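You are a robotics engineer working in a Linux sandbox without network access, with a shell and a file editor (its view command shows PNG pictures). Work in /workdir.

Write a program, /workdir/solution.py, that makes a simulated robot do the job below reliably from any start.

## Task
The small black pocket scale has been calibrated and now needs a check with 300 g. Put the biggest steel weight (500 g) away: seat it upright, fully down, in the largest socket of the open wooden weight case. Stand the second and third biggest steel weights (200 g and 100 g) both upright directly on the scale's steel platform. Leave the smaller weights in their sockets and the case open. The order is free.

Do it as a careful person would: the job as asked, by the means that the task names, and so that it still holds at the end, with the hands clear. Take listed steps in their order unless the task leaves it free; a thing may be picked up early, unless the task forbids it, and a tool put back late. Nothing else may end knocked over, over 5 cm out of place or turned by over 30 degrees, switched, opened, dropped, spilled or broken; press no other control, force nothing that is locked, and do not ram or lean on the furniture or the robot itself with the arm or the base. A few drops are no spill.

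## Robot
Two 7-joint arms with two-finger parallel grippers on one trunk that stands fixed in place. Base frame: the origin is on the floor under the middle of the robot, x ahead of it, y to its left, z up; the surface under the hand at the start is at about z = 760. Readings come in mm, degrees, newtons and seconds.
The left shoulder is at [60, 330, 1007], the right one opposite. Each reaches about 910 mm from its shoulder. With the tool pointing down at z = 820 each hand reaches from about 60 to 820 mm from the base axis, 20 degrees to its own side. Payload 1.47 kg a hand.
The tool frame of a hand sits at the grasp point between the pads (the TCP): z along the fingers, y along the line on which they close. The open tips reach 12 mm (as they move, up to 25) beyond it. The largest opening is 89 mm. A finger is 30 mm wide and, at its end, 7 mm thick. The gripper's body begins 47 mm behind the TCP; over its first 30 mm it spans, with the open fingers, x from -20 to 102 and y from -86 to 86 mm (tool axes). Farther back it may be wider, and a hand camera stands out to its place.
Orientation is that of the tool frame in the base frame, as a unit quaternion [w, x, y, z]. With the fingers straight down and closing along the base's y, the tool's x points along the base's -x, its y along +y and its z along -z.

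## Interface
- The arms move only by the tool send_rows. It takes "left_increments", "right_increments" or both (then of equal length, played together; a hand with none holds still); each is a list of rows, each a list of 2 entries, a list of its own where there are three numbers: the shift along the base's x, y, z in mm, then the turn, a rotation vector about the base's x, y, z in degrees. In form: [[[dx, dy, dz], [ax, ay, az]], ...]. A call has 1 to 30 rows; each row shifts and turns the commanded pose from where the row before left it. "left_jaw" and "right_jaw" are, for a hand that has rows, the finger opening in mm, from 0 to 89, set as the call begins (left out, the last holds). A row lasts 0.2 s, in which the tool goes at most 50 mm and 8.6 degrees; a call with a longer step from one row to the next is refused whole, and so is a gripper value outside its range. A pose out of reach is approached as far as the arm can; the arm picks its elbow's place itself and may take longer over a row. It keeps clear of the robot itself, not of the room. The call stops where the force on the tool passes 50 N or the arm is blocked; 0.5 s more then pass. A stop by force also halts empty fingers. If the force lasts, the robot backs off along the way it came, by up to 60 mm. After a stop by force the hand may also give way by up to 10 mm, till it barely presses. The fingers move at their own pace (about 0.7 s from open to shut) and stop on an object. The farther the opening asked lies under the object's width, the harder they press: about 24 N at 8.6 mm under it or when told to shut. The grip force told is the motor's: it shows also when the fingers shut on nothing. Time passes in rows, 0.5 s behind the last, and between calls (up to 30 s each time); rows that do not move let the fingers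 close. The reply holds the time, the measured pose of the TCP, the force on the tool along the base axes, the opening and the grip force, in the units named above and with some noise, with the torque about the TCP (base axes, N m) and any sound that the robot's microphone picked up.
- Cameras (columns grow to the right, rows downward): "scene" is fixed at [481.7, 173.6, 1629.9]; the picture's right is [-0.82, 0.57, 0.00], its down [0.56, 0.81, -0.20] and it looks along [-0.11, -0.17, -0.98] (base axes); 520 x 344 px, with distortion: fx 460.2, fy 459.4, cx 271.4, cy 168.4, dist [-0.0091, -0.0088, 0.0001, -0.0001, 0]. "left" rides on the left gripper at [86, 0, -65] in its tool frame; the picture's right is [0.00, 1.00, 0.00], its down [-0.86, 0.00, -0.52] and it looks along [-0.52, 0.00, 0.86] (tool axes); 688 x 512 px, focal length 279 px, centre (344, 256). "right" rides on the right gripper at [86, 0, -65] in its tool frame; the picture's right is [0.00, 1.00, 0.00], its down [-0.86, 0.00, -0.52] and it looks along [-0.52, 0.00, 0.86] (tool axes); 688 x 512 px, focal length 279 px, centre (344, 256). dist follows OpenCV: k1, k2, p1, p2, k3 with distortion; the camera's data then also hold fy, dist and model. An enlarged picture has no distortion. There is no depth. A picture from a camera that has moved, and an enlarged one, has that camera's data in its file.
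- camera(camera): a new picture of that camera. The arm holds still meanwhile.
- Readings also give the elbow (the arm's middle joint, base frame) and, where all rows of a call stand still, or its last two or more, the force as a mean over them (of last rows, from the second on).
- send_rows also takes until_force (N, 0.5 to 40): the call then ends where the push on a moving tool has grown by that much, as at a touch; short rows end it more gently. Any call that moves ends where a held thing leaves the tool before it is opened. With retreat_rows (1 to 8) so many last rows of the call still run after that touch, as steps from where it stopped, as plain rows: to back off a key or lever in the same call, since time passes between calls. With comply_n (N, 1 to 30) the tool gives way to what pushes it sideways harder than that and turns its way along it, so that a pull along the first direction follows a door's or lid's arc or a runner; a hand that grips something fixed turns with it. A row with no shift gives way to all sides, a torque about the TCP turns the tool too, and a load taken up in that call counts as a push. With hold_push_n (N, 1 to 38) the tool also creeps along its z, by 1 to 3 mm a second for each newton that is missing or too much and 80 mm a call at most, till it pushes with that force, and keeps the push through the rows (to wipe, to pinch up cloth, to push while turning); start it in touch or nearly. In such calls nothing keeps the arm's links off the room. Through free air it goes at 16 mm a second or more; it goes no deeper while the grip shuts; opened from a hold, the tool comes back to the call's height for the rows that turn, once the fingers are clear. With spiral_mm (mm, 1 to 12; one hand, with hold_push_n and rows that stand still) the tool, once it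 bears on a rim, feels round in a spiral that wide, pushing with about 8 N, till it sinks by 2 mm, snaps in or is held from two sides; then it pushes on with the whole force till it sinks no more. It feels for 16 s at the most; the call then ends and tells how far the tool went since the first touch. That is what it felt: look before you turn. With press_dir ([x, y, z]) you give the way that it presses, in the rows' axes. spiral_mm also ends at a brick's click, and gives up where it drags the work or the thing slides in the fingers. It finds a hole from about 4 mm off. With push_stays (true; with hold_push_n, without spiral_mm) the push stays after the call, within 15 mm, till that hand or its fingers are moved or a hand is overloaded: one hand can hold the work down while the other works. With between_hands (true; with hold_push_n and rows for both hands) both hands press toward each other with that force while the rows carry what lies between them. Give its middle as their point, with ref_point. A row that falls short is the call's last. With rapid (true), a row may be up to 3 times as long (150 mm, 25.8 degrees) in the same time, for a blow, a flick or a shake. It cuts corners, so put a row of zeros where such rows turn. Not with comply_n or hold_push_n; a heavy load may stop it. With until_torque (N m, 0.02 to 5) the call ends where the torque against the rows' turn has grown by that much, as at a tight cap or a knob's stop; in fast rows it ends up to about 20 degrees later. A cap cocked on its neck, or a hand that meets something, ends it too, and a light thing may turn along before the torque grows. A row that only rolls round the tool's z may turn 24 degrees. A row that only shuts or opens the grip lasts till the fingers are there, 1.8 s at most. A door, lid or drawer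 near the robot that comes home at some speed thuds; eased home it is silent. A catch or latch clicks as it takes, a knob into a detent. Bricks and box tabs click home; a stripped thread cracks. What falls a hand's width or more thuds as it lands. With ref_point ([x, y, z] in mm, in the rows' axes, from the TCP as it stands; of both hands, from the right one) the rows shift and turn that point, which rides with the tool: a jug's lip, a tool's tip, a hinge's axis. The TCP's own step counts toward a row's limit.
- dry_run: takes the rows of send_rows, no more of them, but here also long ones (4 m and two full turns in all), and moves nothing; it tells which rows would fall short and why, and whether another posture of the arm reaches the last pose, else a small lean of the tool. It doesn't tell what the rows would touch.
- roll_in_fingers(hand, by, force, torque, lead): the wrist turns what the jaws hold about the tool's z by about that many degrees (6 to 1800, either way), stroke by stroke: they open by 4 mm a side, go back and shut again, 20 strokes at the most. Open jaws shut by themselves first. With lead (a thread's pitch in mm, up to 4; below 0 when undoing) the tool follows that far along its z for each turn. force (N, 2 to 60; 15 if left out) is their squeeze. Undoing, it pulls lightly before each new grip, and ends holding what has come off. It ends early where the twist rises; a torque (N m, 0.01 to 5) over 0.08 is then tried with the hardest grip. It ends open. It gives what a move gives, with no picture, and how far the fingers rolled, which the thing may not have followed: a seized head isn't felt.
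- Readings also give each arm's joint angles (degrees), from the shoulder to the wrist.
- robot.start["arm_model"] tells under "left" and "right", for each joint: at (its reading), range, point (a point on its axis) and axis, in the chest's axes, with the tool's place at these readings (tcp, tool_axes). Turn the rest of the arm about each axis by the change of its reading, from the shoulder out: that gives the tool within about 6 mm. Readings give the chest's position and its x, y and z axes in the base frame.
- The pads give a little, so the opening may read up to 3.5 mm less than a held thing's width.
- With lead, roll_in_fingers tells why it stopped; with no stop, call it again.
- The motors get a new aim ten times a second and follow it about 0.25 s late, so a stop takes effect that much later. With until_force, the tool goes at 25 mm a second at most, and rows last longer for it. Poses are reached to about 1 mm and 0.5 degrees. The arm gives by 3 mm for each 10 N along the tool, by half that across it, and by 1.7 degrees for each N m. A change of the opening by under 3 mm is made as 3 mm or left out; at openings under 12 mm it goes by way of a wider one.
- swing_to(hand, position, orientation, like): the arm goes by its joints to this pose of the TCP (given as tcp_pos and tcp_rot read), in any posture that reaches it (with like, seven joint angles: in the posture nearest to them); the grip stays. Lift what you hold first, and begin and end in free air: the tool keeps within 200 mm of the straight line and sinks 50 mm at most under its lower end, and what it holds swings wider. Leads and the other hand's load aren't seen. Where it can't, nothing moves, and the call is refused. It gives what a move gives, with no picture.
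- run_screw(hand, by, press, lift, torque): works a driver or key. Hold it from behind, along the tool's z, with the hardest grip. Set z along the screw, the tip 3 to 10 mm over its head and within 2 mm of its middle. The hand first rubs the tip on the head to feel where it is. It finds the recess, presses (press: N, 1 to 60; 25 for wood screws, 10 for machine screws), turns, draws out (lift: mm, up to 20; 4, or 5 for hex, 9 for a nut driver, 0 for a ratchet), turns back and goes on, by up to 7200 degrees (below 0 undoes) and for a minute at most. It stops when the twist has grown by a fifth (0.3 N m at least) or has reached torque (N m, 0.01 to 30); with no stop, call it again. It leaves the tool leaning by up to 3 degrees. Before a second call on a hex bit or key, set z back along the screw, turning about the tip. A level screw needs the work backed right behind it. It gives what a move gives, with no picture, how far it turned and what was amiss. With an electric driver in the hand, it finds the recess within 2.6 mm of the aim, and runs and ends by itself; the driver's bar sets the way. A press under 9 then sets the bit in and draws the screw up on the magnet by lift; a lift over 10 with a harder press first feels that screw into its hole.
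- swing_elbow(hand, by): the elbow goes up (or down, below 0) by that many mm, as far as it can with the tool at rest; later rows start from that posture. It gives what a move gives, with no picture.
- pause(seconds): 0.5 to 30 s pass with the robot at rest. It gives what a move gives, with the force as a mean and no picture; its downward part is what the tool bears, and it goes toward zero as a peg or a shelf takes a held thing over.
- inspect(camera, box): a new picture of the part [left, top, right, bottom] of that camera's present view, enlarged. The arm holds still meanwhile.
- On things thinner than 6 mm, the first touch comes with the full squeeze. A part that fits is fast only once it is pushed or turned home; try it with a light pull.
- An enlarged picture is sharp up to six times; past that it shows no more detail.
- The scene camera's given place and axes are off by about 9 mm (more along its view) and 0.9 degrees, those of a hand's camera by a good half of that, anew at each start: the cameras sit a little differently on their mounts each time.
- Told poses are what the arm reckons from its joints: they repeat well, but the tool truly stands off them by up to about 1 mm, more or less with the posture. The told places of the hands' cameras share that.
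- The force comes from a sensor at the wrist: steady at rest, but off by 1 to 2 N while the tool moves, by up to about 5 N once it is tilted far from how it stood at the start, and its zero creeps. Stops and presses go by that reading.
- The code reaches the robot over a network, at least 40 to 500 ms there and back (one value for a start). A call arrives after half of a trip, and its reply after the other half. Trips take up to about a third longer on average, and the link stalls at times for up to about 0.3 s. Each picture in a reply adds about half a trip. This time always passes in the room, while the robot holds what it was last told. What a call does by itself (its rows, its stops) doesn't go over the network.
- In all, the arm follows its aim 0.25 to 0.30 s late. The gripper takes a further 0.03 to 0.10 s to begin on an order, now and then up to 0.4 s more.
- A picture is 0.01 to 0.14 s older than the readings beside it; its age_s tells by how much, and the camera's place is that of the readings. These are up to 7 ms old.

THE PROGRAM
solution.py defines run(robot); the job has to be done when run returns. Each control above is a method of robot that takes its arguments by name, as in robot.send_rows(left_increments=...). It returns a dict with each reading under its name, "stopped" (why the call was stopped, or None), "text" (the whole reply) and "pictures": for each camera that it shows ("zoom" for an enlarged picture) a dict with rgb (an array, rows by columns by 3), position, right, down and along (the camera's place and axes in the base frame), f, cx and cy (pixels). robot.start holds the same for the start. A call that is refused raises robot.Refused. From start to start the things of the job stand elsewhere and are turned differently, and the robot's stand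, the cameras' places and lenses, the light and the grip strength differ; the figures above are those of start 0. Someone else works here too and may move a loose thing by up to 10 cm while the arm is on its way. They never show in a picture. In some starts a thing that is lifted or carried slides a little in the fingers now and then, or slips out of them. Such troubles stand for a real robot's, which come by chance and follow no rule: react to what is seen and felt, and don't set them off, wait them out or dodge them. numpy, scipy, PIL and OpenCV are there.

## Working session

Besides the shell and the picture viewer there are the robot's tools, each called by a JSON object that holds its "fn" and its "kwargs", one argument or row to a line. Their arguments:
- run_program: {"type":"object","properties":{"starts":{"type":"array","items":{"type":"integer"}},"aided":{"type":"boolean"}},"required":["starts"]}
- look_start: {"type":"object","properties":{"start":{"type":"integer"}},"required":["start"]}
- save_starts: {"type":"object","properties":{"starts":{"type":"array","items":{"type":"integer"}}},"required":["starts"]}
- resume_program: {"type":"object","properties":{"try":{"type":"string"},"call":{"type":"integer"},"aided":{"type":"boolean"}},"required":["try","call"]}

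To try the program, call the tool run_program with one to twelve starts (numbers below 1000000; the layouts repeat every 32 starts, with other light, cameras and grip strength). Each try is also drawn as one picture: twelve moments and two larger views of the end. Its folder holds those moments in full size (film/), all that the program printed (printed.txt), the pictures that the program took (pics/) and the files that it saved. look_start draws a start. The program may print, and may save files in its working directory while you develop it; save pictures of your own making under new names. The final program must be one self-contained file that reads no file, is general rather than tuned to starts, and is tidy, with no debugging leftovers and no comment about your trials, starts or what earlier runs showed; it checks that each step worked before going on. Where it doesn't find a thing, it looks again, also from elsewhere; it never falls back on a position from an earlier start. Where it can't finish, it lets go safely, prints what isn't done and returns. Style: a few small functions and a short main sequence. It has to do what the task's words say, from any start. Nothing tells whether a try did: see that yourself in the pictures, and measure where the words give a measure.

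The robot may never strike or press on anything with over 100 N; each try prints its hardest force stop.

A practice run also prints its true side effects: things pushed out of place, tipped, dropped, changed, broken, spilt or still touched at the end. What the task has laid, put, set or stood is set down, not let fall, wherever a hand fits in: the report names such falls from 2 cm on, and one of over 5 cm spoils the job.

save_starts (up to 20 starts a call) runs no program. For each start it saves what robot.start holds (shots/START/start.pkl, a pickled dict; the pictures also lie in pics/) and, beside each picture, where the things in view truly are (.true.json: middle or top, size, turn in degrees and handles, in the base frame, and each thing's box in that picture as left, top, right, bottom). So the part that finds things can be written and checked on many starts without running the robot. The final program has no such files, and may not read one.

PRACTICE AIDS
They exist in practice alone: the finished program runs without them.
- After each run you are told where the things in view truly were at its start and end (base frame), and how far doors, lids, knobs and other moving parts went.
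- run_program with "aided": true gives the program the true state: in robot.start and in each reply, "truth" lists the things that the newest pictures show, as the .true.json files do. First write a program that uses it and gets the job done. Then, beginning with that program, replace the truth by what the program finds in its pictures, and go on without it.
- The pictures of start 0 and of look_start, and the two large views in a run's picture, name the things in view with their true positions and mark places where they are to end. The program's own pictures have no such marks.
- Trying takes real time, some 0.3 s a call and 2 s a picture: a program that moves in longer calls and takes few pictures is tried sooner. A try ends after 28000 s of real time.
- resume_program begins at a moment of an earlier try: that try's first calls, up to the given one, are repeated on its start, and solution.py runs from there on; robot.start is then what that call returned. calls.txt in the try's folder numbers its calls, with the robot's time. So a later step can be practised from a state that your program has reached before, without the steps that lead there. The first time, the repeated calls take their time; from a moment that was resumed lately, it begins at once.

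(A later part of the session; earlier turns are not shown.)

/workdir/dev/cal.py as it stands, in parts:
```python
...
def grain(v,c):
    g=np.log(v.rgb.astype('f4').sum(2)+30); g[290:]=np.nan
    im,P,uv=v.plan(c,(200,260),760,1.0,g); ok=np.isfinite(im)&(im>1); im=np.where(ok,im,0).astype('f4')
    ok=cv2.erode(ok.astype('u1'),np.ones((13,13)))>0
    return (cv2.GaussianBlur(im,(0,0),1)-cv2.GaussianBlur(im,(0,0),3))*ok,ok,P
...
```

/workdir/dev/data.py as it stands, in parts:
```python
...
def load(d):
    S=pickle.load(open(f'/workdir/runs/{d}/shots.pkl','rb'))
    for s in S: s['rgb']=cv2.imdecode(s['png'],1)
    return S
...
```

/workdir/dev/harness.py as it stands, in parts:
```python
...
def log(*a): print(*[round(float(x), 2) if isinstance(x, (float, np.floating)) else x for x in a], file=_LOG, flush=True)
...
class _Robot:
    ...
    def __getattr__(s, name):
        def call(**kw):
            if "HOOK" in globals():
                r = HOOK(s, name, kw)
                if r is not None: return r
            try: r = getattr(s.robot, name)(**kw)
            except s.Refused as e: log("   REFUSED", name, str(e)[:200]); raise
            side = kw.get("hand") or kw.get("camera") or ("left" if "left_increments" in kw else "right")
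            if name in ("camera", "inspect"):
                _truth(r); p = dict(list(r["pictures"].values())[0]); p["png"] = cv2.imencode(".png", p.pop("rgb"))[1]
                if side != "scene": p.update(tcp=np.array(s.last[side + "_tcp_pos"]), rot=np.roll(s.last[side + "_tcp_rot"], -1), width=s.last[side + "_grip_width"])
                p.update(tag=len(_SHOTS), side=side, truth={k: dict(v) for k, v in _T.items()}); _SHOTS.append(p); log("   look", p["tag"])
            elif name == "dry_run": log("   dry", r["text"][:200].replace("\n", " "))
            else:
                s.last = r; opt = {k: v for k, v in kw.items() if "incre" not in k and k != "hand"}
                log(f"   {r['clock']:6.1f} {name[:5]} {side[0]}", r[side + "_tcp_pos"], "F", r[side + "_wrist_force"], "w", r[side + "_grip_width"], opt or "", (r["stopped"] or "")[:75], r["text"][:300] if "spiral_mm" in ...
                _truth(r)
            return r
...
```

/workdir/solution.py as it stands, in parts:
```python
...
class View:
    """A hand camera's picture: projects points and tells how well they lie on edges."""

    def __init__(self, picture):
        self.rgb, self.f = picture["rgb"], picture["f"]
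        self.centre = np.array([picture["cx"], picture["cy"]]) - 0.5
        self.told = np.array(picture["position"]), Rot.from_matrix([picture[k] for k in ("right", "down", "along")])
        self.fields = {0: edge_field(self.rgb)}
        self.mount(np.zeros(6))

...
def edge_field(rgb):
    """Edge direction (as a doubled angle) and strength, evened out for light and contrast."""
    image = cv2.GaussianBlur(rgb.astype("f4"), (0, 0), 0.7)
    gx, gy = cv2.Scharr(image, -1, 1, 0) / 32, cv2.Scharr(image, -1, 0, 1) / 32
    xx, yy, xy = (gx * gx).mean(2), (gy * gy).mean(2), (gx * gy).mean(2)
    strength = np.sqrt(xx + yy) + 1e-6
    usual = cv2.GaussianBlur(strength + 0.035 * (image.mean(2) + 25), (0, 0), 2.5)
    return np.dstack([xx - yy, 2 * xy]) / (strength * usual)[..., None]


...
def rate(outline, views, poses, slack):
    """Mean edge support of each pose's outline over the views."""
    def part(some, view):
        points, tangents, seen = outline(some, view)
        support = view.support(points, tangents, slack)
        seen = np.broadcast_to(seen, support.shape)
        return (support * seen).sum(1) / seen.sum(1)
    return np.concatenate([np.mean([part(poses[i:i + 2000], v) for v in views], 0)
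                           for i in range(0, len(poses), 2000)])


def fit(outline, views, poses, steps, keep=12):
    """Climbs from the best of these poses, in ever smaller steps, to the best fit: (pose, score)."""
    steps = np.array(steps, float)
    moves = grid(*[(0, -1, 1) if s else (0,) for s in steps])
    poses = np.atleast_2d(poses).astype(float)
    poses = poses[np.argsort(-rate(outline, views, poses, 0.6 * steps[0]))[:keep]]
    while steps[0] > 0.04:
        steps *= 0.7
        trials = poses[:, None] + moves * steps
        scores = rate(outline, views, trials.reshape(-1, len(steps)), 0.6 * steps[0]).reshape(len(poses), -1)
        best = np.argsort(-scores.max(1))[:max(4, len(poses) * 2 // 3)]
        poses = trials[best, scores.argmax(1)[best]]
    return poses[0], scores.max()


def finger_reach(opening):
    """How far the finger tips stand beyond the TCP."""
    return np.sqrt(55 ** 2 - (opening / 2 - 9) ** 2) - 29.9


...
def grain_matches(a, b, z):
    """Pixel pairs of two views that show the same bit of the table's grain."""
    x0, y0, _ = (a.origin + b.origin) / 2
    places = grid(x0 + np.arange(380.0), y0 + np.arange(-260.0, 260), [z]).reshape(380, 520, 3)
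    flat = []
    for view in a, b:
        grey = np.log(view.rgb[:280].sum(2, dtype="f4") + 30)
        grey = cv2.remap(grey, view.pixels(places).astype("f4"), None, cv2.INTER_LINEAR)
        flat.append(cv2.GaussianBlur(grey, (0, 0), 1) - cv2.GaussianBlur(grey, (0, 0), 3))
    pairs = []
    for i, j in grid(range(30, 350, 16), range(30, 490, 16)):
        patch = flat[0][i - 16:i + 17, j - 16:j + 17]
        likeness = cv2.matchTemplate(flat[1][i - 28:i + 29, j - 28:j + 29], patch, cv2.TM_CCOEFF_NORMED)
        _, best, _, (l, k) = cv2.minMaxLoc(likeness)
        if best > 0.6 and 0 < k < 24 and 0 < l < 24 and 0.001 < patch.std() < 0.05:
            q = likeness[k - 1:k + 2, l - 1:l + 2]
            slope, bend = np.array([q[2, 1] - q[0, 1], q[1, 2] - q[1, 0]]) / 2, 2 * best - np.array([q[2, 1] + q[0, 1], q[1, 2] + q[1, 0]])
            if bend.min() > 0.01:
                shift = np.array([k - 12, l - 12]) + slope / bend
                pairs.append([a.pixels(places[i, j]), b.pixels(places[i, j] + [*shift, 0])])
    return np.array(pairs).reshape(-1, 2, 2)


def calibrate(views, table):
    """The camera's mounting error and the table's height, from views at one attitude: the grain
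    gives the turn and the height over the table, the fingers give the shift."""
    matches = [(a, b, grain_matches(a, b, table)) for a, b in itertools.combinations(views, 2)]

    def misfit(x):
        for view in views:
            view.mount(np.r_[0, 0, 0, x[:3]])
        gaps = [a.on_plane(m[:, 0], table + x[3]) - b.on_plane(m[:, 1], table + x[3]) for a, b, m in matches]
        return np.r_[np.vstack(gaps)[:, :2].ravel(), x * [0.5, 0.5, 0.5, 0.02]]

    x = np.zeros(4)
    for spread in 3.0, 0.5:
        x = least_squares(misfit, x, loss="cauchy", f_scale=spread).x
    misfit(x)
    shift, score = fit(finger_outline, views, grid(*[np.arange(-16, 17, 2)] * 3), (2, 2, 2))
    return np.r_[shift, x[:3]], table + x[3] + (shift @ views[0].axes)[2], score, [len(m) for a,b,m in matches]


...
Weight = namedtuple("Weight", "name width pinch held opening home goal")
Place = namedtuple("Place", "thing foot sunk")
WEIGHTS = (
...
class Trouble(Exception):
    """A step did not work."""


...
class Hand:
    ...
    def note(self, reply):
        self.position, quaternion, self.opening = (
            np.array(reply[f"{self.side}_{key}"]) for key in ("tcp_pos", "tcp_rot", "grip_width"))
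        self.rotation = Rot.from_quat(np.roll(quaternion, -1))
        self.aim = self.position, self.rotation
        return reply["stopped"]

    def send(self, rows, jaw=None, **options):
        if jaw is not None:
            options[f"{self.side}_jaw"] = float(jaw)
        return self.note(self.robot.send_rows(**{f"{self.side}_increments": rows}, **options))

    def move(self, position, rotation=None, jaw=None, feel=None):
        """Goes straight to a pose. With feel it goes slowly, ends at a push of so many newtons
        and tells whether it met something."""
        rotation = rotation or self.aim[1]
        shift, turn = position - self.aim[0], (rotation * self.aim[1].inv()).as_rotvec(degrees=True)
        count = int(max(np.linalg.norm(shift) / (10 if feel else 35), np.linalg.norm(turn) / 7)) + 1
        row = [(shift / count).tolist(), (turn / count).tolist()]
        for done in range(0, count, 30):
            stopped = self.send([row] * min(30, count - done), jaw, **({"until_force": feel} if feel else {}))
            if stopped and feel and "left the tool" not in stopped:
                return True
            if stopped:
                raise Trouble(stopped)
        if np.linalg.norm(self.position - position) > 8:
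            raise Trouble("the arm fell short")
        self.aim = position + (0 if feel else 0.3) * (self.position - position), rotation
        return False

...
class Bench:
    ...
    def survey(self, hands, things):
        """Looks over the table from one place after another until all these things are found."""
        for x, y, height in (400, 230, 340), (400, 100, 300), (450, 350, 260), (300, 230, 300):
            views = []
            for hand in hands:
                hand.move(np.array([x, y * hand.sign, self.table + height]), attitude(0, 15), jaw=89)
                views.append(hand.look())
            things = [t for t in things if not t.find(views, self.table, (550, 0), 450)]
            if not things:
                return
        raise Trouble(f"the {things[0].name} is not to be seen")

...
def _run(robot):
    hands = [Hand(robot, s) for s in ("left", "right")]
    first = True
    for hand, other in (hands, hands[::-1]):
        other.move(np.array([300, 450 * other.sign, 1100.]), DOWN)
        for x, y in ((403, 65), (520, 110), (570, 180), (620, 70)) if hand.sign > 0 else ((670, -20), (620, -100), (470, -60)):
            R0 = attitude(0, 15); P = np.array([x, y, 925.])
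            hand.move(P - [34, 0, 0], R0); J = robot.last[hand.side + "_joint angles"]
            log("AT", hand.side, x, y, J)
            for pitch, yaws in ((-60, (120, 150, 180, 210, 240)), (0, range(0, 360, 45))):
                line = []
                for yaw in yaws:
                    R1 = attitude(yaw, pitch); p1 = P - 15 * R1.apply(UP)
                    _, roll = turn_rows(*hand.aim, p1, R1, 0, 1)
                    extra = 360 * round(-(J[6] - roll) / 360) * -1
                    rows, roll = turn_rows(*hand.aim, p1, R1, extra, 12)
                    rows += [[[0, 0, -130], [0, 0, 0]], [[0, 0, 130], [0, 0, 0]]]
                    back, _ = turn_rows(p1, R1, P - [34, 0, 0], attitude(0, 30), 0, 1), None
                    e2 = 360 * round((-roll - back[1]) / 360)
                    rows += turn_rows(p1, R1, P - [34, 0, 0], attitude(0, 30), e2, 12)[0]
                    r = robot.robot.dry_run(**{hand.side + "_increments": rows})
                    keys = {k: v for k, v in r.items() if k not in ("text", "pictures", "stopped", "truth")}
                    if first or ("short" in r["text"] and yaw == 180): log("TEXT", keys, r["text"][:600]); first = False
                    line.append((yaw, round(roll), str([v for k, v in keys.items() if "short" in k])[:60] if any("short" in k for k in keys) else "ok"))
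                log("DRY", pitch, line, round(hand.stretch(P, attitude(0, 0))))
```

```bash
cd /workdir/dev; cat > sol.py <<'E'
"""Seats the 500 g weight in its socket and stands the 200 g and 100 g weights on the scale.

Things are found by fitting their outlines to the edges in a hand camera's pictures. Lengths are
in mm, angles in degrees. The pose of the scale or the case is (x, y, z, yaw), that of a weight
(x, y, z of its middle, lean toward x, lean toward y).
"""
import itertools
from collections import namedtuple

import cv2
import numpy as np
from numpy.linalg import norm
from scipy.optimize import least_squares
from scipy.spatial.transform import Rotation as Rot

UP = np.array([0.0, 0.0, 1.0])
HIGH = 175  # height over the table at which the hand looks and travels
LOW = 38  # height over the table at which a weight's foot is carried
HALF = 0.87  # half a weight's height, in widths

# A place for a weight's foot, in the frame of a thing, and how deep it lies under the thing's top.
Place = namedtuple("Place", "thing foot sunk")
# In its socket, a weight is gripped pinch over its foot, with the jaws at opening.
Weight = namedtuple("Weight", "name width pinch opening home goal")
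WEIGHTS = (
    Weight("500 g", 38, 36, 42.5, Place("scale", (14, 0, 21), 0), Place("case", (2.5, 99.2, 6), 19)),
    Weight("200 g", 28, 38.5, 27.6, Place("case", (2.5, 52.2, 5.5), 19.5), Place("scale", (32, 0, 21), 0)),
    Weight("100 g", 22, 30, 26, Place("case", (2.5, 12.5, 8), 17), Place("scale", (-5, 0, 21), 0)))


class Trouble(Exception):
    """A step did not work."""


# ---------------------------------------------------------------- shapes

def unit(v):
    return v / (norm(v, axis=-1, keepdims=True) + 1e-9)


def grid(*axes):
    return np.stack(np.meshgrid(*axes, indexing="ij"), -1).reshape(-1, len(axes))


def turned(yaw):
    return Rot.from_euler("z", yaw, degrees=True)


def attitude(yaw, pitch):
    """The fingers down, closing level, and the hand leaning by pitch toward its camera's side."""
    return Rot.from_euler("yz", [180 - pitch, yaw], degrees=True)


def line(start, end, count):
    """Points along a straight edge, each with its tangent."""
    return np.c_[np.linspace(start, end, count), np.tile(np.subtract(end, start), (count, 1))]


def arc(centre, radius, first, last, count):
    """Points along a level arc, each with its tangent."""
    a = np.radians(np.linspace(first, last, count))
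    return np.c_[centre + radius * np.c_[np.cos(a), np.sin(a), 0 * a], -np.sin(a), np.cos(a), 0 * a]


SCALE_EDGES = np.vstack(
    [line((-52, y, 19), (50, y, 19), 9) for y in (-30.75, 30.75)]
    + [line((-52, y, 16), (52, y, 16), 6) for y in (-38.2, 38.2)]
    + [line((x, -24, z), (x, 24, z), count) for x, z, count in
       ((-63.25, 2, 4), (-55.25, 18.7, 8), (-26.75, 18.7, 8), (54.5, 18.7, 4), (62.75, 17, 4))]
    + [line((x, -7, 19), (x, 22, 19), count) for x, count in ((-50.75, 5), (-33.75, 12))]
    + [line((-48, y, 19), (-36, y, 19), count) for y, count in ((-10.75, 6), (25.75, 3))])
SCALE_BOXES = [((-64, -39, 0), (64, 39, 21))]
CASE_EDGES = np.vstack(
    [line((x, -122, z), (x, 122, z), 10) for x, z in ((-34, 0.5), (-34, 24.5), (33.25, 25), (36.5, 90))]
    + [line((-28, y, 25), (28, y, 25), 6) for y in (-126.7, 127.7)]
    + [line((37, y, 35), (37, y, 85), 5) for y in (-126.7, 127.7)]
    + [arc((2.7, y, 25), r, 90, 270, round(r * 0.7)) for y, r in
       ((99.2, 19.2), (52.2, 14.6), (12.5, 11.7), (-21.6, 9.6), (-51.4, 7.3), (-78.4, 7.3), (-104, 5.7))])
CASE_BOXES = [((-34, -128, 0), (34, 128, 25.5)), ((35, -128, 0), (92, 128, 96)),  # body, lid
              ((-47, -5, 0), (-34, 36, 26)), ((-7, -110, 0), (12, -12, 44))]  # hook, small weights
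RIM_EDGES = arc((0, 0, 0), 19.2, 70, 290, 23)
FINGER_EDGES = np.vstack([
    line((16.35, 2.8, -2.34), (16.35, 6, -2.34), 5), line((16.35, 6.89, -5), (16.35, 6.89, -14), 5),
    line((-10, 0.07, -1.16), (10, 0.07, -1.16), 5), line((-14.12, 0.07, -18), (-14.12, 0.07, -5), 5)])
# A weight of width 1 as seen from its +x side: what always shows, what shows from above, from below.
WEIGHT_EDGES = (
    np.vstack([line((0.06, y, 0.1), (0.06, y, 1.2), 8) for y in (-0.495, 0.495)]
              + [arc((0, 0, z), r, -80, 80, 11) for r, z in
                 ((0.495, 0), (0.495, 1.265), (0.44, 1.56), (0.44, 1.668), (0.34, 1.735))]),
    np.vstack([arc((0, 0, z), r, 95, 265, 11) for r, z in ((0.44, 1.668), (0.34, 1.74))]),
    arc((0, 0, 0), 0.495, 95, 265, 11))


def finger_reach(opening):
    """How far the finger tips stand beyond the TCP."""
    return np.sqrt(55 ** 2 - (opening / 2 - 9) ** 2) - 29.9


def hand_points(opening):
    """Points that fill the fingers, their links, the gripper's body, its camera and the wrist."""
    tip, y = finger_reach(opening), opening / 2
    boxes = [((-15, y, tip - 7.5), (15, y + 7, tip)), ((-15, y, tip - 38), (15, y + 13, tip - 7.5)),
             ((-15, y, -47), (15, y + 35, tip - 38)), ((-20, 0, -77), (20, 86, -47)),
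             ((20, 0, -104), (112, 28, -48)), ((-45, 0, -250), (45, 45, -90))]
    half = np.vstack([grid(*np.linspace(low, high, 7).T) for low, high in boxes])
    return np.vstack([half, half * [1, -1, 1]])


def axis_of(poses):
    """A weight's direction from foot to knob."""
    lean = np.radians(poses[..., 3:5])
    angle = norm(lean, axis=-1, keepdims=True)
    return np.concatenate([unit(lean) * np.sin(angle), np.cos(angle)], -1)


def weight_pose(foot, axis, width):
    lean = unit(axis[:2]) * np.degrees(np.arccos(np.clip(axis[2], -1, 1)))
    return np.r_[foot + HALF * width * axis, lean]


def foot_of(pose, width):
    return pose[:3] - HALF * width * axis_of(pose)


# An outline gives, for many poses and one view: points, their tangents and how far each is to be seen.

def thing_outline(edges):
    def outline(poses, view):
        frames = turned(poses[:, 3:4]).as_matrix().transpose(0, 2, 1)
        return poses[:, None, :3] + edges[:, :3] @ frames, edges[:, 3:] @ frames, 1.0
    return outline


def weight_outline(width, sunk=0):
    edges = np.vstack(WEIGHT_EDGES)
    points = np.maximum(edges[:, :3] * width, [-width, -width, sunk]) - HALF * width * UP

    def outline(poses, view):
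        axis, sight = axis_of(poses), unit(view.origin - poses[:, :3])
        across = unit(np.cross(axis, sight))
        frames = np.stack([np.cross(across, axis), across, axis], 1)
        facing = 4 * (axis * sight).sum(1)
        seen = np.clip(np.c_[np.ones(len(poses)), facing - 0.8, -facing - 0.8], 0, 1)
        return (poses[:, None, :3] + points @ frames, edges[:, 3:] @ frames,
                np.repeat(seen, [len(part) for part in WEIGHT_EDGES], 1))
    return outline


def finger_outline(camera_shifts, view):
    position, rotation, opening = view.tool
    points, tangents = FINGER_EDGES[:, :3] + [0, opening / 2, finger_reach(opening)], FINGER_EDGES[:, 3:]
    points, tangents = (rotation.apply(np.vstack([v, v * [1, -1, 1]])) for v in (points, tangents))
    return position + points - (camera_shifts @ view.axes)[:, None], tangents, 1.0


# ---------------------------------------------------------------- seeing

def edge_field(rgb):
    """Edge direction (as a doubled angle) and strength, evened out for light and contrast."""
    image = cv2.GaussianBlur(rgb.astype("f4"), (0, 0), 0.7)
    gx, gy = cv2.Scharr(image, -1, 1, 0) / 32, cv2.Scharr(image, -1, 0, 1) / 32
    xx, yy, xy = (gx * gx).mean(2), (gy * gy).mean(2), (gx * gy).mean(2)
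    strength = np.sqrt(xx + yy) + 1e-6
    usual = cv2.GaussianBlur(strength + 0.035 * (image.mean(2) + 25), (0, 0), 2.5)
    return np.dstack([xx - yy, 2 * xy]) / (strength * usual)[..., None]


class View:
    """A hand camera's picture: projects points and tells how well they lie on edges."""

    def __init__(self, picture, tool):
        self.rgb, self.f, self.tool = picture["rgb"], picture["f"], tool
        self.centre = np.array([picture["cx"], picture["cy"]]) - 0.5
        self.told = np.array(picture["position"]), Rot.from_matrix([picture[k] for k in ("right", "down", "along")])
        self.fields = {0: edge_field(self.rgb)}
        self.mount(np.zeros(6))

    def mount(self, error):
        """Applies the camera's mounting error: a shift and a turn in its own axes."""
        self.axes = (Rot.from_rotvec(-error[3:], degrees=True) * self.told[1]).as_matrix()
        self.origin = self.told[0] + error[:3] @ self.axes
        return self

    def pixels(self, points):
        c = (points - self.origin) @ self.axes.T
        return c[..., :2] / np.maximum(c[..., 2:], 1) * self.f + self.centre

    def on_plane(self, pixels, z):
        rays = np.c_[(pixels - self.centre) / self.f, np.ones(len(pixels))] @ self.axes
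        return self.origin + rays * (z - self.origin[2]) / rays[:, 2:]

    def support(self, points, tangents, slack):
        """Edge strength at points along their tangents, blurred by slack mm."""
        axes = self.axes.astype("f4").T
        c, t = (points.astype("f4") - self.origin.astype("f4")) @ axes, tangents.astype("f4") @ axes
        depth = np.maximum(c[..., 2], 1)
        x, y = c[..., 0] / depth, c[..., 1] / depth
        tx, ty = t[..., 0] - x * t[..., 2], t[..., 1] - y * t[..., 2]
        blur = round(min(slack * self.f / np.median(depth[:, 0]), 8))
        if blur not in self.fields:
            wide = cv2.GaussianBlur(self.fields[0], (0, 0), 3 * blur)
            self.fields[blur] = cv2.GaussianBlur(self.fields[0], (0, 0), blur) - 0.7 * wide
        cx, cy, f = np.float32([*self.centre, self.f])
        e = cv2.remap(self.fields[blur], x * f + cx, y * f + cy, cv2.INTER_LINEAR)
        return (e[..., 0] * (ty * ty - tx * tx) - e[..., 1] * 2 * tx * ty) / (tx * tx + ty * ty + 1e-9)


def rate(outline, views, poses, slack):
    """Mean edge support of each pose's outline over the views."""
    def part(some, view):
        points, tangents, seen = outline(some, view)
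        support = view.support(points, tangents, slack)
        return np.average(support, 1, np.broadcast_to(seen, support.shape))
    return np.concatenate([np.mean([part(poses[i:i + 2000], view) for view in views], 0)
                           for i in range(0, len(poses), 2000)])


def distinct(poses, scores, apart, count):
    """The best poses, no two of them within apart of each other."""
    poses, kept = poses[np.argsort(-scores)[:5000]], []
    while len(poses) and len(kept) < count:
        kept.append(poses[0])
        poses = poses[(np.abs(poses - poses[0]) > apart).any(1)]
    return np.array(kept)


def fit(outline, views, poses, steps, keep=8):
    """Climbs from the best of these poses, in ever smaller steps, to the best fit: (pose, score)."""
    poses, steps = np.atleast_2d(poses).astype(float), np.array(steps, float)
    moves = grid(*[(0, -1, 1) if step else (0,) for step in steps])
    scores = rate(outline, views, poses, 0.6 * steps.max(initial=0, where=np.arange(len(steps)) < 3))
    while steps[:3].max() > 0.04:
        poses = distinct(poses, scores, 1.5 * steps, keep if steps[:3].max() > 0.5 else 2)
        steps *= 0.7
        trials = poses[:, None] + moves * steps
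        scores = rate(outline, views, np.vstack(trials), 0.6 * steps[:3].max()).reshape(len(poses), -1)
        poses, scores = trials[np.arange(len(poses)), scores.argmax(1)], scores.max(1)
    return poses[scores.argmax()], scores.max()


def grain_matches(a, b, z):
    """Pixel pairs of two views that show the same bit of the table's grain."""
    x0, y0, _ = (a.origin + b.origin) / 2
    places = grid(x0 + np.arange(380.0), y0 + np.arange(-260.0, 260), [z]).reshape(380, 520, 3)
    flat, pairs = [], []
    for view in a, b:
        grey = np.log(view.rgb[:280].sum(2, dtype="f4") + 30)
        grey = cv2.remap(grey, view.pixels(places).astype("f4"), None, cv2.INTER_LINEAR)
        flat.append(cv2.GaussianBlur(grey, (0, 0), 1) - cv2.GaussianBlur(grey, (0, 0), 3))
    for i, j in grid(range(30, 350, 16), range(30, 490, 16)):
        patch = flat[0][i - 16:i + 17, j - 16:j + 17]
        likeness = cv2.matchTemplate(flat[1][i - 28:i + 29, j - 28:j + 29], patch, cv2.TM_CCOEFF_NORMED)
        _, best, _, (column, row) = cv2.minMaxLoc(likeness)
        if best > 0.6 and 0 < row < 24 and 0 < column < 24 and 0.001 < patch.std() < 0.05:
            before, after = (likeness[[row + d, row], [column, column + d]] for d in (-1, 1))
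            bend = 2 * best - before - after
            if bend.min() > 0.01:
                shift = np.array([row, column]) - 12 + (after - before) / (2 * bend)
                pairs.append([a.pixels(places[i, j]), b.pixels(places[i, j] + [*shift, 0])])
    return np.array(pairs).reshape(-1, 2, 2)


def calibrate(views, table):
    """The camera's mounting error and the table's height, from views at one attitude: the grain
    gives the turn and the height over the table, the hand's own fingers give the shift."""
    matches = [(a, b, grain_matches(a, b, table)) for a, b in itertools.combinations(views, 2)]

    def misfit(x):
        for view in views:
            view.mount(np.r_[0, 0, 0, x[:3]])
        gaps = [a.on_plane(m[:, 0], table + x[3]) - b.on_plane(m[:, 1], table + x[3]) for a, b, m in matches]
        return np.r_[np.vstack(gaps)[:, :2].ravel(), x * [0.5, 0.5, 0.5, 0.02]]

    x = np.zeros(4)
    for spread in 3.0, 0.5:
        x = least_squares(misfit, x, loss="cauchy", f_scale=spread).x
    misfit(x)
    shift, score = fit(finger_outline, views, grid(*[np.arange(-16, 17, 2)] * 3), (2, 2, 2))
    log("calib", np.r_[shift, x[:3]], table + x[3] + (shift @ views[0].axes)[2], score, [len(m[2]) for m in matches])  #D
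    return np.r_[shift, x[:3]], table + x[3] + (shift @ views[0].axes)[2]


# ---------------------------------------------------------------- the hand

class Hand:
    """One arm with its gripper and camera. Its load is a held weight's foot and axis in the tool frame."""

    def __init__(self, robot, side):
        self.robot, self.side, self.sign = robot, side, 1 if side == "left" else -1
        self.camera_error, self.load = np.zeros(6), None
        self.note(robot.start)
        self.aim = self.position, self.rotation

    def note(self, reply):
        self.position, quaternion, self.opening, self.joints = (
            np.array(reply[f"{self.side}_{key}"]) for key in ("tcp_pos", "tcp_rot", "grip_width", "joint angles"))
        self.rotation = Rot.from_quat(np.roll(quaternion, -1))

    def rows_to(self, position, rotation, step, turn):
        """Rows to a pose: a straight line, the shortest tilt, and the roll that the last joint allows."""
        start, first = self.aim
        a, b = first.apply(UP), rotation.apply(UP)
        tilt = unit(np.cross(a, b)) * np.arccos(np.clip(a @ b, -1, 1))
        roll = ((Rot.from_rotvec(tilt) * first).inv() * rotation).as_rotvec()[2]
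        if abs(self.joints[6] - self.sign * np.degrees(roll)) > 195:
            roll -= 2 * np.pi * np.sign(roll)
        count = int(max(norm(position - start) / step, np.degrees(norm(tilt) + abs(roll)) / turn)) + 1
        share = np.linspace(0, 1, count + 1)[:, None]
        way = Rot.from_rotvec(share * tilt) * first * Rot.from_rotvec(share * roll * UP)
        turns = (way[1:] * way[:-1].inv()).as_rotvec(degrees=True)
        return [[((position - start) / count).tolist(), t.tolist()] for t in turns]

    def send(self, rows, jaw=None, feel=None):
        """Plays rows; tells whether they were ended by the touch asked for."""
        options = {f"{self.side}_increments": rows, f"{self.side}_jaw": jaw, "until_force": feel}
        reply = self.robot.send_rows(**{key: value for key, value in options.items() if value is not None})
        self.note(reply)
        if reply["stopped"]:
            self.aim = self.position, self.rotation
        if self.load is not None and self.opening < 15:
            raise Trouble("it slipped out of the fingers")
        if reply["stopped"] and not feel:
            raise Trouble(reply["stopped"])
        return bool(reply["stopped"])

    def move(self, position, rotation=None, jaw=None, feel=None, step=35):
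        """Goes to a pose. With feel it goes slowly, ends at a push of so many newtons and tells if it did."""
        rotation = self.aim[1] if rotation is None else rotation
        rows = self.rows_to(position, rotation, min(step, 10) if feel else step, 7)
        self.aim = position, rotation
        if any(self.send(rows[i:i + 30], jaw, feel) for i in range(0, len(rows), 30)):
            return True
        if norm(self.position - position) > 8 or (self.rotation * rotation.inv()).magnitude() > 0.1:
            self.aim = self.position, self.rotation
            raise Trouble("the arm fell short")
        if not feel:
            self.aim = position + 0.3 * (self.position - position), rotation
        return False

    def creep(self, position, rotation=None, feel=6):
        """Goes slowly along a way that should be free."""
        if self.move(position, rotation, feel=feel):
            raise Trouble("something was in the way")

    def set_jaw(self, jaw):
        self.send([[[0, 0, 0], [0, 0, 0]]] * 2, float(jaw))

    def can_reach(self, position, rotation, height):
        """Whether the arm can come down to a pose from a height."""
        rows = self.rows_to(np.r_[position[:2], height], rotation, 100, 25)
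        rows.append([[0, 0, float(position[2] - height)], [0, 0, 0]])
        return "short" not in self.robot.dry_run(**{f"{self.side}_increments": rows})["text"]

    def stretch(self, position, rotation):
        """How far the arm has to stretch for a pose."""
        along = rotation.apply(UP)
        wrist = position - 247 * along - [60, 330 * self.sign, 1007]
        return np.hypot(norm(np.cross(wrist, along)) - 76, wrist @ along)

    def look(self):
        picture = self.robot.camera(camera=self.side)["pictures"][self.side]
        return View(picture, (self.position, self.rotation, self.opening)).mount(self.camera_error)

    def take_load(self, pose, width):
        self.load = self.rotation.inv().apply([foot_of(pose, width) - self.position, axis_of(pose)])

    def load_pose(self, width):
        foot, axis = self.rotation.apply(self.load)
        return weight_pose(self.position + foot, axis, width)

    def upright_pitch(self):
        """The pitch at which the load stands upright."""
        return np.degrees(np.arctan2(-self.load[1, 0], -self.load[1, 2]))

    def position_for(self, foot, rotation):
        """Where the TCP has to be for the load's foot to be at a point."""
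        return foot - rotation.apply(self.load[0])


# ---------------------------------------------------------------- the bench

class Thing:
    """The scale or the case."""

    def __init__(self, name, edges, boxes, least_score):
        self.name, self.outline, self.boxes, self.least_score = name, thing_outline(edges), boxes, least_score
        self.pose = None

    def at(self, point):
        return self.pose[:3] + turned(self.pose[3]).apply(point)

    def local(self, points):
        return (points - self.pose[:3]) @ turned(self.pose[3]).as_matrix()

    def find(self, views, centre, spans=(120, 120), margin=0.0):
        """Searches each view around a point of the table; keeps the best fit if it is good enough."""
        xs, ys = (c + np.arange(-span, span + 1, 7) for c, span in zip(centre, spans))
        poses = grid(xs, ys, centre[2:3], np.arange(-180, 180, 9))
        pose, score = max((fit(self.outline, [v], poses, (6, 6, 0, 6), 30) for v in views), key=lambda f: f[1])
        log("find", self.name, pose, score)  #D
        if score > self.least_score + margin:
            self.pose = pose
        return score > self.least_score + margin


class Bench:
    """What is known of the table and the things on it, and the hand that works there."""

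    def __init__(self, robot):
        self.hands = [Hand(robot, side) for side in ("left", "right")]
        self.hand, self.pitch, self.table = self.hands[0], 15, 760.0
        self.things = {"scale": Thing("scale", SCALE_EDGES, SCALE_BOXES, 0.75),
                       "case": Thing("case", CASE_EDGES, CASE_BOXES, 0.45)}
        self.where = {weight: weight.home for weight in WEIGHTS}  # a place, or else a pose

    def foot(self, place):
        return self.things[place.thing].at(place.foot)

    def yaw(self, place):
        """The hand's yaw at a place: in line with its thing, and at the case away from the lid."""
        yaw = self.things[place.thing].pose[3]
        return yaw if place.thing == "case" else (yaw + 90) % 180 - 90

    def pose(self, weight):
        where = self.where[weight]
        return weight_pose(self.foot(where), UP, weight.width) if isinstance(where, Place) else where

    def clearance(self, points, but):
        """The distance of points from the table and all that is known on it, but for one weight."""
        gaps = [points[..., 2] - self.table]
        for thing in self.things.values():
            local = thing.local(points)
            gaps += [norm(local - np.clip(local, low, high), axis=-1) for low, high in thing.boxes]
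        for weight in set(WEIGHTS) - {but}:
            pose = self.pose(weight)
            offsets, axis = points - pose[:3], axis_of(pose)
            beside = norm(np.cross(offsets, axis), axis=-1) - weight.width / 2
            beyond = np.abs(offsets @ axis) - HALF * weight.width
            gaps.append(np.hypot(np.maximum(beside, 0), np.maximum(beyond, 0)))
        return np.min(gaps, 0)

    def survey(self, hands, things):
        """Looks over the table from one place after another until all these things are found."""
        for x, y, height, margin in ((380, 230, 340, 0.15), (300, 130, 300, 0.15), (470, 130, 250, 0.1),
                                     (450, 380, 270, 0.1), (400, 200, 280, 0)):
            views = []
            for hand in hands:
                hand.move(np.array([x, y * hand.sign, self.table + height]), attitude(0, 15))
                views.append(hand.look())
            things = [t for t in things if not t.find(views, (540, 0, self.table), (270, 480), margin)]
            if not things:
                return
        raise Trouble(f"the {things[0].name} is not to be seen")

    def go_high(self, point, rotation):
        """Rises, and then goes over a point."""
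        hand, high = self.hand, self.table + HIGH
        if hand.position[2] < high - 10:
            hand.creep(hand.aim[0] + 30 * UP, feel=14)
            hand.move(np.r_[hand.aim[0][:2], high])
        hand.move(np.r_[point[:2], high], rotation, jaw=70 if hand.load is None else None)

    def look_at(self, point, yaw=0, offset=(-34, 0, 0)):
        self.go_high(point + turned(yaw).apply(offset), attitude(yaw, self.pitch))
        return self.hand.look()

    def look_at_place(self, place):
        """Looks at a place from above and finds its thing anew, following it if it has been moved."""
        thing = self.things[place.thing]
        for _ in range(4):
            before = self.foot(place)
            view = self.look_at(before, self.yaw(place))
            if not thing.find([view], thing.pose):
                self.survey([self.hand], [thing])
            elif norm(self.foot(place) - before) < 25:
                return view
        raise Trouble(f"the {thing.name} is not to be seen from close by")


# ---------------------------------------------------------------- the steps

def choose_hand(bench):
    """Takes the hand, and the least pitch, that reach all places with ease; parks the other hand."""
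    points = [bench.foot(place) + 100 * UP for weight in WEIGHTS for place in (weight.home, weight.goal)]
    for bench.pitch in 15, 20, 25, 30:
        stretch = [max(hand.stretch(p, attitude(0, bench.pitch)) for p in points) for hand in bench.hands]
        if min(stretch) < 625:
            break
    bench.hand, other = bench.hands if stretch[0] < stretch[1] else bench.hands[::-1]
    other.move(np.array([300, 450 * other.sign, bench.table + 340]), attitude(0, 0))
    return np.mean(points, 0)


def get_ready(bench):
    """Finds the scale and the case, calibrates the working hand's camera and measures the table's height."""
    bench.survey(bench.hands, bench.things.values())
    middle, views = choose_hand(bench), []
    hand, scale, case = bench.hand, bench.things["scale"], bench.things["case"]
    for offset in (-150, 100 * hand.sign, 200), (-100, -40 * hand.sign, 150), (-80, 40 * hand.sign, 80):
        hand.move(middle + offset, attitude(0, bench.pitch), jaw=89)
        views.append(hand.look())
    hand.camera_error, bench.table = calibrate(views, bench.table)
    scale.pose[2] = case.pose[2] = bench.table
    views = [view.mount(hand.camera_error) for view in views[1:]]
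    if not case.find(views, case.pose):
        bench.survey([hand], [case])
    views = [views[-1], bench.look_at_place(WEIGHTS[0].home)]
    scale.pose, score = fit(scale.outline, views, scale.pose, (1.5, 1.5, 1.5, 1))
    log("table", hand.side, bench.pitch, scale.pose, score)  #D
    bench.table = case.pose[2] = scale.pose[2]


def sight(bench, weight, view):
    """Fits a weight close to where it should be, at that height and lean; None if it isn't there."""
    pose, where = bench.pose(weight), bench.where[weight]
    sunk = where.sunk if isinstance(where, Place) else 0
    around = np.arange(-8, 9, 2) if not sunk else [0]
    poses = pose + grid(around, around, [0], [0], [0])
    pose, score = fit(weight_outline(weight.width, sunk), [view], poses, (1.5, 1.5, 0, 0, 0))
    log("sight", weight.name, pose, pose[:2] - bench.pose(weight)[:2], score)  #D
    return pose if score > 0.52 else None


def resting_poses(bench, weight, centre):
    """Poses around a point in which a fallen weight may have come to rest."""
    width, step = weight.width, weight.width / 7
    around = np.arange(-130, 131, step)
    heights = bench.table + np.arange(width / 2, 27 + width, 0.185 * width)
    middles = grid(centre[0] + around, centre[1] + around, heights)
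    gap = bench.clearance(middles, weight)
    leans = np.vstack([arc((0, 0, 0), lean, 0, 360, count + 1)[1:, :2] for lean, count in
                       ((0, 1), (22, 6), (45, 11), (68, 15), (90, 18))])
    propped = (gap < middles[:, 2] - bench.table - 0.1) & (0.3 * width < gap) & (gap < width)
    groups = ((propped, leans), (np.isclose(gap, width / 2), leans[-18:]),
              (np.isclose(gap, HALF * width), leans[:1]))
    poses = [np.c_[np.repeat(middles[kept], len(some), 0), np.tile(some, (kept.sum(), 1))] for kept, some in groups]
    return np.vstack(poses + [weight_pose(bench.foot(p), UP, width) for p in (weight.home, weight.goal)])


def settled(bench, weight, pose):
    """The place that a weight stands in; else its pose, put right on the level that it stands on."""
    foot = foot_of(pose, weight.width)
    if norm(pose[3:]) < 8:
        for place in weight.home, weight.goal:
            if norm(foot - bench.foot(place)) < 4:
                return place
        for level in bench.table + np.array([0, 21, 25]):
            if abs(foot[2] - level) <= 2:
                return weight_pose(np.r_[foot[:2], level], UP, weight.width)
    return pose


def search(bench, weight):
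    """Looks all around for a weight that is not where it should be."""
    outline, last = weight_outline(weight.width), bench.pose(weight)[:3]
    for shift in (0, 0, 0), (-60, 0, 0), (-30, 170, 0), (-30, -170, 0):
        centre = last + shift
        views = [bench.look_at(centre, offset=offset) for offset in ((-90, 70, 0), (-90, -70, 0), (-34, 0, 0))]
        for thing in bench.things.values():
            thing.find(views, thing.pose, (21, 21), 0.15)
        poses, step = resting_poses(bench, weight, centre), weight.width / 9
        poses = poses[np.argsort(-rate(outline, views[-1:], poses, 0.6 * step))[:20000]]
        pose, score = fit(outline, views, poses, (step, step, step, 10, 10), 30)
        log("search", weight.name, pose, score)  #D
        if score > 0.48:
            bench.where[weight] = settled(bench, weight, pose)
            return bench.pose(weight)
    raise Trouble("it is not to be seen")


def locate(bench, weight):
    """The pose of a weight, seen afresh."""
    where = bench.where[weight]
    pose = sight(bench, weight, bench.look_at_place(where)) if isinstance(where, Place) else None
    return search(bench, weight) if pose is None else pose


def at_goal(bench, weight, pose):
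    off = norm(foot_of(pose, weight.width) - bench.foot(weight.goal))
    return norm(pose[3:]) < 8 and off < (3 if weight.goal.sunk else 5)


def grasp_position(weight, pose, rotation, height):
    """Where the TCP goes to have the pads on a weight's axis, at a height over its foot, with the
    tips no lower than the weight itself."""
    axis, along = axis_of(pose), rotation.apply(UP)
    position = foot_of(pose, weight.width) + height * axis - 15 * along
    lowest_tip = position[2] + 25 * along[2] - 15 * norm(along[:2])
    underside = pose[2] - weight.width * (HALF * abs(axis[2]) + norm(axis[:2]) / 2)
    return position + max(0, underside + 3 - lowest_tip) * UP


def grasps(bench, weight, pose):
    """The ways to grip a free weight, each as (merit, clearance, rotation, height, opening).
    Those that can be turned upright into the working attitude have more merit."""
    lean, heading = norm(pose[3:]), np.degrees(np.arctan2(pose[4], pose[3]))
    sides = [(heading, -lean), (heading + 180, lean)]
    if lean < 8:
        sides = [(bench.yaw(weight.goal) + turn, 0) for turn in range(-150, 181, 30)]
    for (yaw, tilt), pitch, spare in itertools.product(sides, (bench.pitch, 0, 30, -20, -40, -60), (14, 8, 4)):
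        rotation, opening = attitude(yaw, pitch), weight.width + spare
        height = 0.95 * weight.width + 10 * np.cos(np.radians(pitch - tilt))
        points = grasp_position(weight, pose, rotation, height) + rotation.apply(hand_points(opening))
        room = min(bench.clearance(points, weight).min(), spare / 2)
        unusual = (rotation * attitude(bench.yaw(weight.goal), bench.pitch).inv()).magnitude()
        yield min(room, 3) + 0.02 * spare + 2 * (0 <= pitch - tilt <= 36) - unusual / 4, room, rotation, height, opening


def choose_grasp(bench, weight, pose):
    """The rotation, the height over the foot and the opening with which to grip a weight."""
    where = bench.where[weight]
    if isinstance(where, Place) and where.sunk:
        height = weight.pinch + 10 / np.cos(np.radians(bench.pitch))
        return attitude(bench.yaw(where), bench.pitch), height, weight.opening
    for merit, room, rotation, height, opening in sorted(grasps(bench, weight, pose), key=lambda g: -g[0]):
        position = grasp_position(weight, pose, rotation, height)
        if room > 0.5 and bench.hand.can_reach(position, rotation, bench.table + HIGH):
            log("grasp", merit, room, (rotation * attitude(0, 0).inv()).as_euler("yzx", degrees=True), height, opening)  #D
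            return rotation, height, opening
    raise Trouble("the fingers find no room around it")


def pick(bench, weight, pose):
    """Grips a weight, after a last look from close by."""
    hand, above = bench.hand, (weight.width + 5) * UP
    rotation, height, opening = choose_grasp(bench, weight, pose)
    position = grasp_position(weight, pose, rotation, height)
    bench.go_high(position, rotation)
    hand.set_jaw(opening)
    hand.creep(position + above)
    pose = sight(bench, weight, hand.look())
    if pose is None:
        bench.where[weight] = bench.pose(weight)
        raise Trouble("it was not there at the last look")
    position = grasp_position(weight, pose, rotation, height)
    hand.creep(position + above)
    if hand.move(position, feel=4, step=3) and hand.position[2] > position[2] + 5:
        raise Trouble("the fingers did not get around it")
    hand.set_jaw(0)
    if not 0.8 * weight.width < hand.opening < weight.width + 3:
        hand.set_jaw(max(opening, hand.opening + 4))
        raise Trouble("the fingers did not close on it")
    hand.take_load(pose, weight.width)
    bench.where[weight] = pose


def way_is_free(bench, weight, feet, rotation):
    """Whether the hand with its upright load keeps clear of everything as the foot passes these points."""
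    hand = bench.hand
    body = [arc((0, 0, z * weight.width), weight.width / 2, 0, 360, 17)[:, :3] for z in (0, 0.6, 1.2, 1.7)]
    points = np.vstack(body + [hand.position_for(0, rotation) + rotation.apply(hand_points(hand.opening))])
    way = np.vstack([np.linspace(a, b, 20) for a, b in zip(feet, feet[1:])])
    return bench.clearance(way[:, None] + points, weight).min() > 3


def carry(bench, weight, point, rotation):
    """Takes the load over a point: low, where a way is free, so that it cannot fall far; else high."""
    hand, case = bench.hand, bench.things["case"]
    foot = foot_of(hand.load_pose(weight.width), weight.width)
    start, end = (np.r_[p[:2], bench.table + LOW] for p in (foot, point))
    before_case = [case.at((-50, v, LOW)) for v in (case.local(foot)[1], 125)]
    if (rotation * hand.rotation.inv()).magnitude() < 0.35:
        for feet in [start, end], [start, *before_case, end]:
            if way_is_free(bench, weight, feet, rotation):
                hand.creep(hand.aim[0] + max(start[2] - foot[2], 0) * UP, feel=14)
                for foot in feet[1:]:
                    hand.creep(hand.position_for(foot, rotation), rotation)
                return
    bench.go_high(hand.position_for(end, rotation), rotation)
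    hand.creep(hand.position_for(end, rotation))


def check_load(hand, weight, view):
    """Measures how the weight sits in the fingers now. One picture tells little about its distance,
    so it counts as having only slid unless a tilted or shifted pose fits much better."""
    outline, pose = weight_outline(weight.width), hand.load_pose(weight.width)
    across = hand.rotation.apply([0, 1, 0])
    forward = np.cross(across, UP)
    basis = np.array([np.r_[across, 0, 0], np.r_[UP, 0, 0], np.r_[forward, 0, 0], np.r_[0, 0, 0, forward[:2]]])

    def changed(changes, view):
        return outline(pose + changes @ basis, view)

    drops = np.arange(-20, 5, 2)
    slid, score = fit(changed, [view], grid([0], drops, [0], [0]), (1.5, 1.5, 0, 0))
    tilted, better = fit(changed, [view], grid([0], drops, np.arange(-12, 13, 2), np.arange(-30, 31, 5)),
                         (1.5, 1.5, 1.5, 3))
    log("load", weight.name, slid, score, tilted, better)  #D
    hand.take_load(pose + (tilted if better > score + 0.15 else slid) @ basis, weight.width)


def sight_goal(bench, weight, view):
    """Where the weight's foot is to go, as this view shows it; None if the thing isn't there."""
    thing, sunk = bench.things[weight.goal.thing], weight.goal.sunk
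    if not thing.find([view], thing.pose):
        return None
    goal = bench.foot(weight.goal)
    if sunk:
        rim, score = fit(thing_outline(RIM_EDGES), [view], np.r_[goal + sunk * UP, thing.pose[3]], (1, 1, 0, 0))
        log("rim", rim[:2] - goal[:2], score)  #D
        goal[:2] = rim[:2]
    return goal


def lower(hand, foot, sunk):
    """Lowers the load till it touches, most gently where it may meet an edge; tells if it got down."""
    rotation = hand.aim[1]
    for height, step, feel in (sunk + 3, 10, 3), (sunk - 4, 1, 3), (-8, 2, 7):
        if hand.move(hand.position_for(foot + height * UP, rotation), feel=feel, step=step):
            log("lower", hand.position - hand.position_for(foot, rotation))  #D
            return hand.position[2] < hand.position_for(foot, rotation)[2] + 6
    return False


def let_go(hand):
    hand.load = None
    hand.set_jaw(hand.opening + 4.5)


def put(bench, weight):
    """Carries the held weight to its goal, sets it down there and lets go."""
    hand, place, nudges = bench.hand, weight.goal, [0, 1, -1, 2, -2]
    for _ in range(9):
        rotation = attitude(bench.yaw(place), hand.upright_pitch())
        carry(bench, weight, bench.foot(place), rotation)
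        view = hand.look()
        check_load(hand, weight, view)
        goal, pose = sight_goal(bench, weight, view), hand.load_pose(weight.width)
        if goal is None:
            bench.look_at_place(place)
        elif norm(goal[:2] - pose[:2]) < 4 and norm(pose[3:]) < 3:
            goal += turned(bench.yaw(place)).apply([nudges.pop(0), 0, 0])
            hand.creep(hand.position_for(np.r_[goal[:2], bench.table + LOW], rotation))
            if lower(hand, goal, place.sunk):
                let_go(hand)
                bench.where[weight] = place
                return
        if not nudges:
            break
    raise Trouble("it did not go down in its place")


def put_aside(bench, weight):
    """Sets the held weight down between the case and the scale: upright if the wrist allows,
    else lying with its knob toward the robot, from where it can be righted."""
    hand, pitch = bench.hand, bench.hand.upright_pitch()
    spots = np.linspace(bench.foot(WEIGHTS[0].home), bench.foot(WEIGHTS[0].goal), 30)
    spot = np.r_[spots[bench.clearance(spots + 50 * UP - spots * UP + bench.table * UP, weight).argmax(), :2], bench.table]
    if -65 < pitch < 40:
        rotation = attitude(0 if pitch > -10 else 180, pitch)
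    else:
        rotation = attitude(180, pitch - 90) if pitch > 0 else attitude(0, pitch + 90)
        spot += [HALF * weight.width, 0, weight.width / 2]
    carry(bench, weight, spot, rotation)
    lower(hand, spot, 0)
    bench.where[weight] = hand.load_pose(weight.width)
    let_go(hand)


def free_hand(bench, weight):
    """After trouble: notes where a weight was lost, or sets down one that is still held."""
    hand = bench.hand
    try:
        if hand.load is not None and hand.opening >= 15:
            put_aside(bench, weight)
    except Trouble:
        if hand.opening >= 15:
            hand.move(np.r_[hand.aim[0][:2], bench.table], feel=7, step=3)
    finally:
        if hand.load is not None:
            bench.where[weight] = hand.load_pose(weight.width)
            let_go(hand)


def bring(bench, weight):
    """Works on a weight until it is seen at its goal; tells whether that came about."""
    for _ in range(8):
        try:
            pose = locate(bench, weight)
            if at_goal(bench, weight, pose):
                bench.where[weight] = weight.goal
                return True
            pick(bench, weight, pose)
            if -2 < bench.hand.upright_pitch() < 38:
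                put(bench, weight)
            else:
                put_aside(bench, weight)
        except Trouble as trouble:
            print(f"The {weight.name} weight: {trouble}.")
            log("TROUBLE", weight.name, trouble)  #D
            free_hand(bench, weight)
    return False


def run(robot):
    bench, left = Bench(robot), list(WEIGHTS)
    try:
        get_ready(bench)
        if all(bring(bench, weight) for weight in WEIGHTS):
            left = [weight for weight in WEIGHTS if not bring(bench, weight)]
        bench.go_high(bench.hand.aim[0] - [40, 0, 0], attitude(0, bench.pitch))
    except (Trouble, robot.Refused) as trouble:
        print(f"Stopped: {trouble}.")
        log("STOPPED", trouble)  #D
    print("Not done: " + ", ".join(f"the {weight.name} weight" for weight in left) if left else "Done.")
E
cat > build.sh <<'E'
cd /workdir/dev; cat sol.py harness.py $@ > ../solution.py; python -m pyflakes ../solution.py 2>/dev/null | grep -v HOOK
E
cat > drop.py <<'E'

_rng = np.random.default_rng(int(abs(hash(str(time.time())))) % 10**8)
_drops = {"left": {38: 2, 28: 2, 22: 2}, "budget": None}
def HOOK(s, name, kw):
    if name != "send_rows": return None
    side = "left" if "left_increments" in kw else "right"
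    w, rows = s.last[side + "_grip_width"], kw[side + "_increments"]
    if kw.get(side + "_jaw") == 0:
        _drops["budget"] = _rng.uniform(10, 215); return None
    if kw.get(side + "_jaw") is not None or _drops["budget"] is None:
        _drops["budget"] = None; return None
    D = 38 if w > 32 else 28 if w > 23.5 else 22
    if _drops["left"][D] <= 0: return None
    L = np.linalg.norm(rows[0][0]) * (1 if D == 38 else 0.7)
    n = int(_drops["budget"] / max(L, 1e-6))
    if n >= len(rows) or s.last[side + "_tcp_pos"][2] > 890:
        _drops["budget"] -= L * len(rows) * (s.last[side + "_tcp_pos"][2] <= 890); return None
    _drops["left"][D] -= 1; _drops["budget"] = None
    if n: s.robot.send_rows(**{side + "_increments": rows[:n], "until_force": 14})
    small = [[list(np.array(rows[0][0]) * min(1, 5 / np.linalg.norm(rows[0][0]))), [0, 0, 0]]]
    s.robot.send_rows(**{side + "_increments": small * 2, side + "_jaw": w + 7})
    r = s.robot.send_rows(**{side + "_increments": [[[0, 0, 25], [0, 0, 0]]] * 2})
    r = s.robot.send_rows(**{side + "_increments": [[[0, 0, 0], [0, 0, 0]]] * 2, side + "_jaw": 0})
    log("DROP", D, r[side + "_tcp_pos"]); r["stopped"] = "the held thing left the tool"; s.last = r
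    return r
E
sh build.sh; python -c "import ast;ast.parse(open('../solution.py').read())"; wc -l sol.py
```

```text
805 sol.py
```

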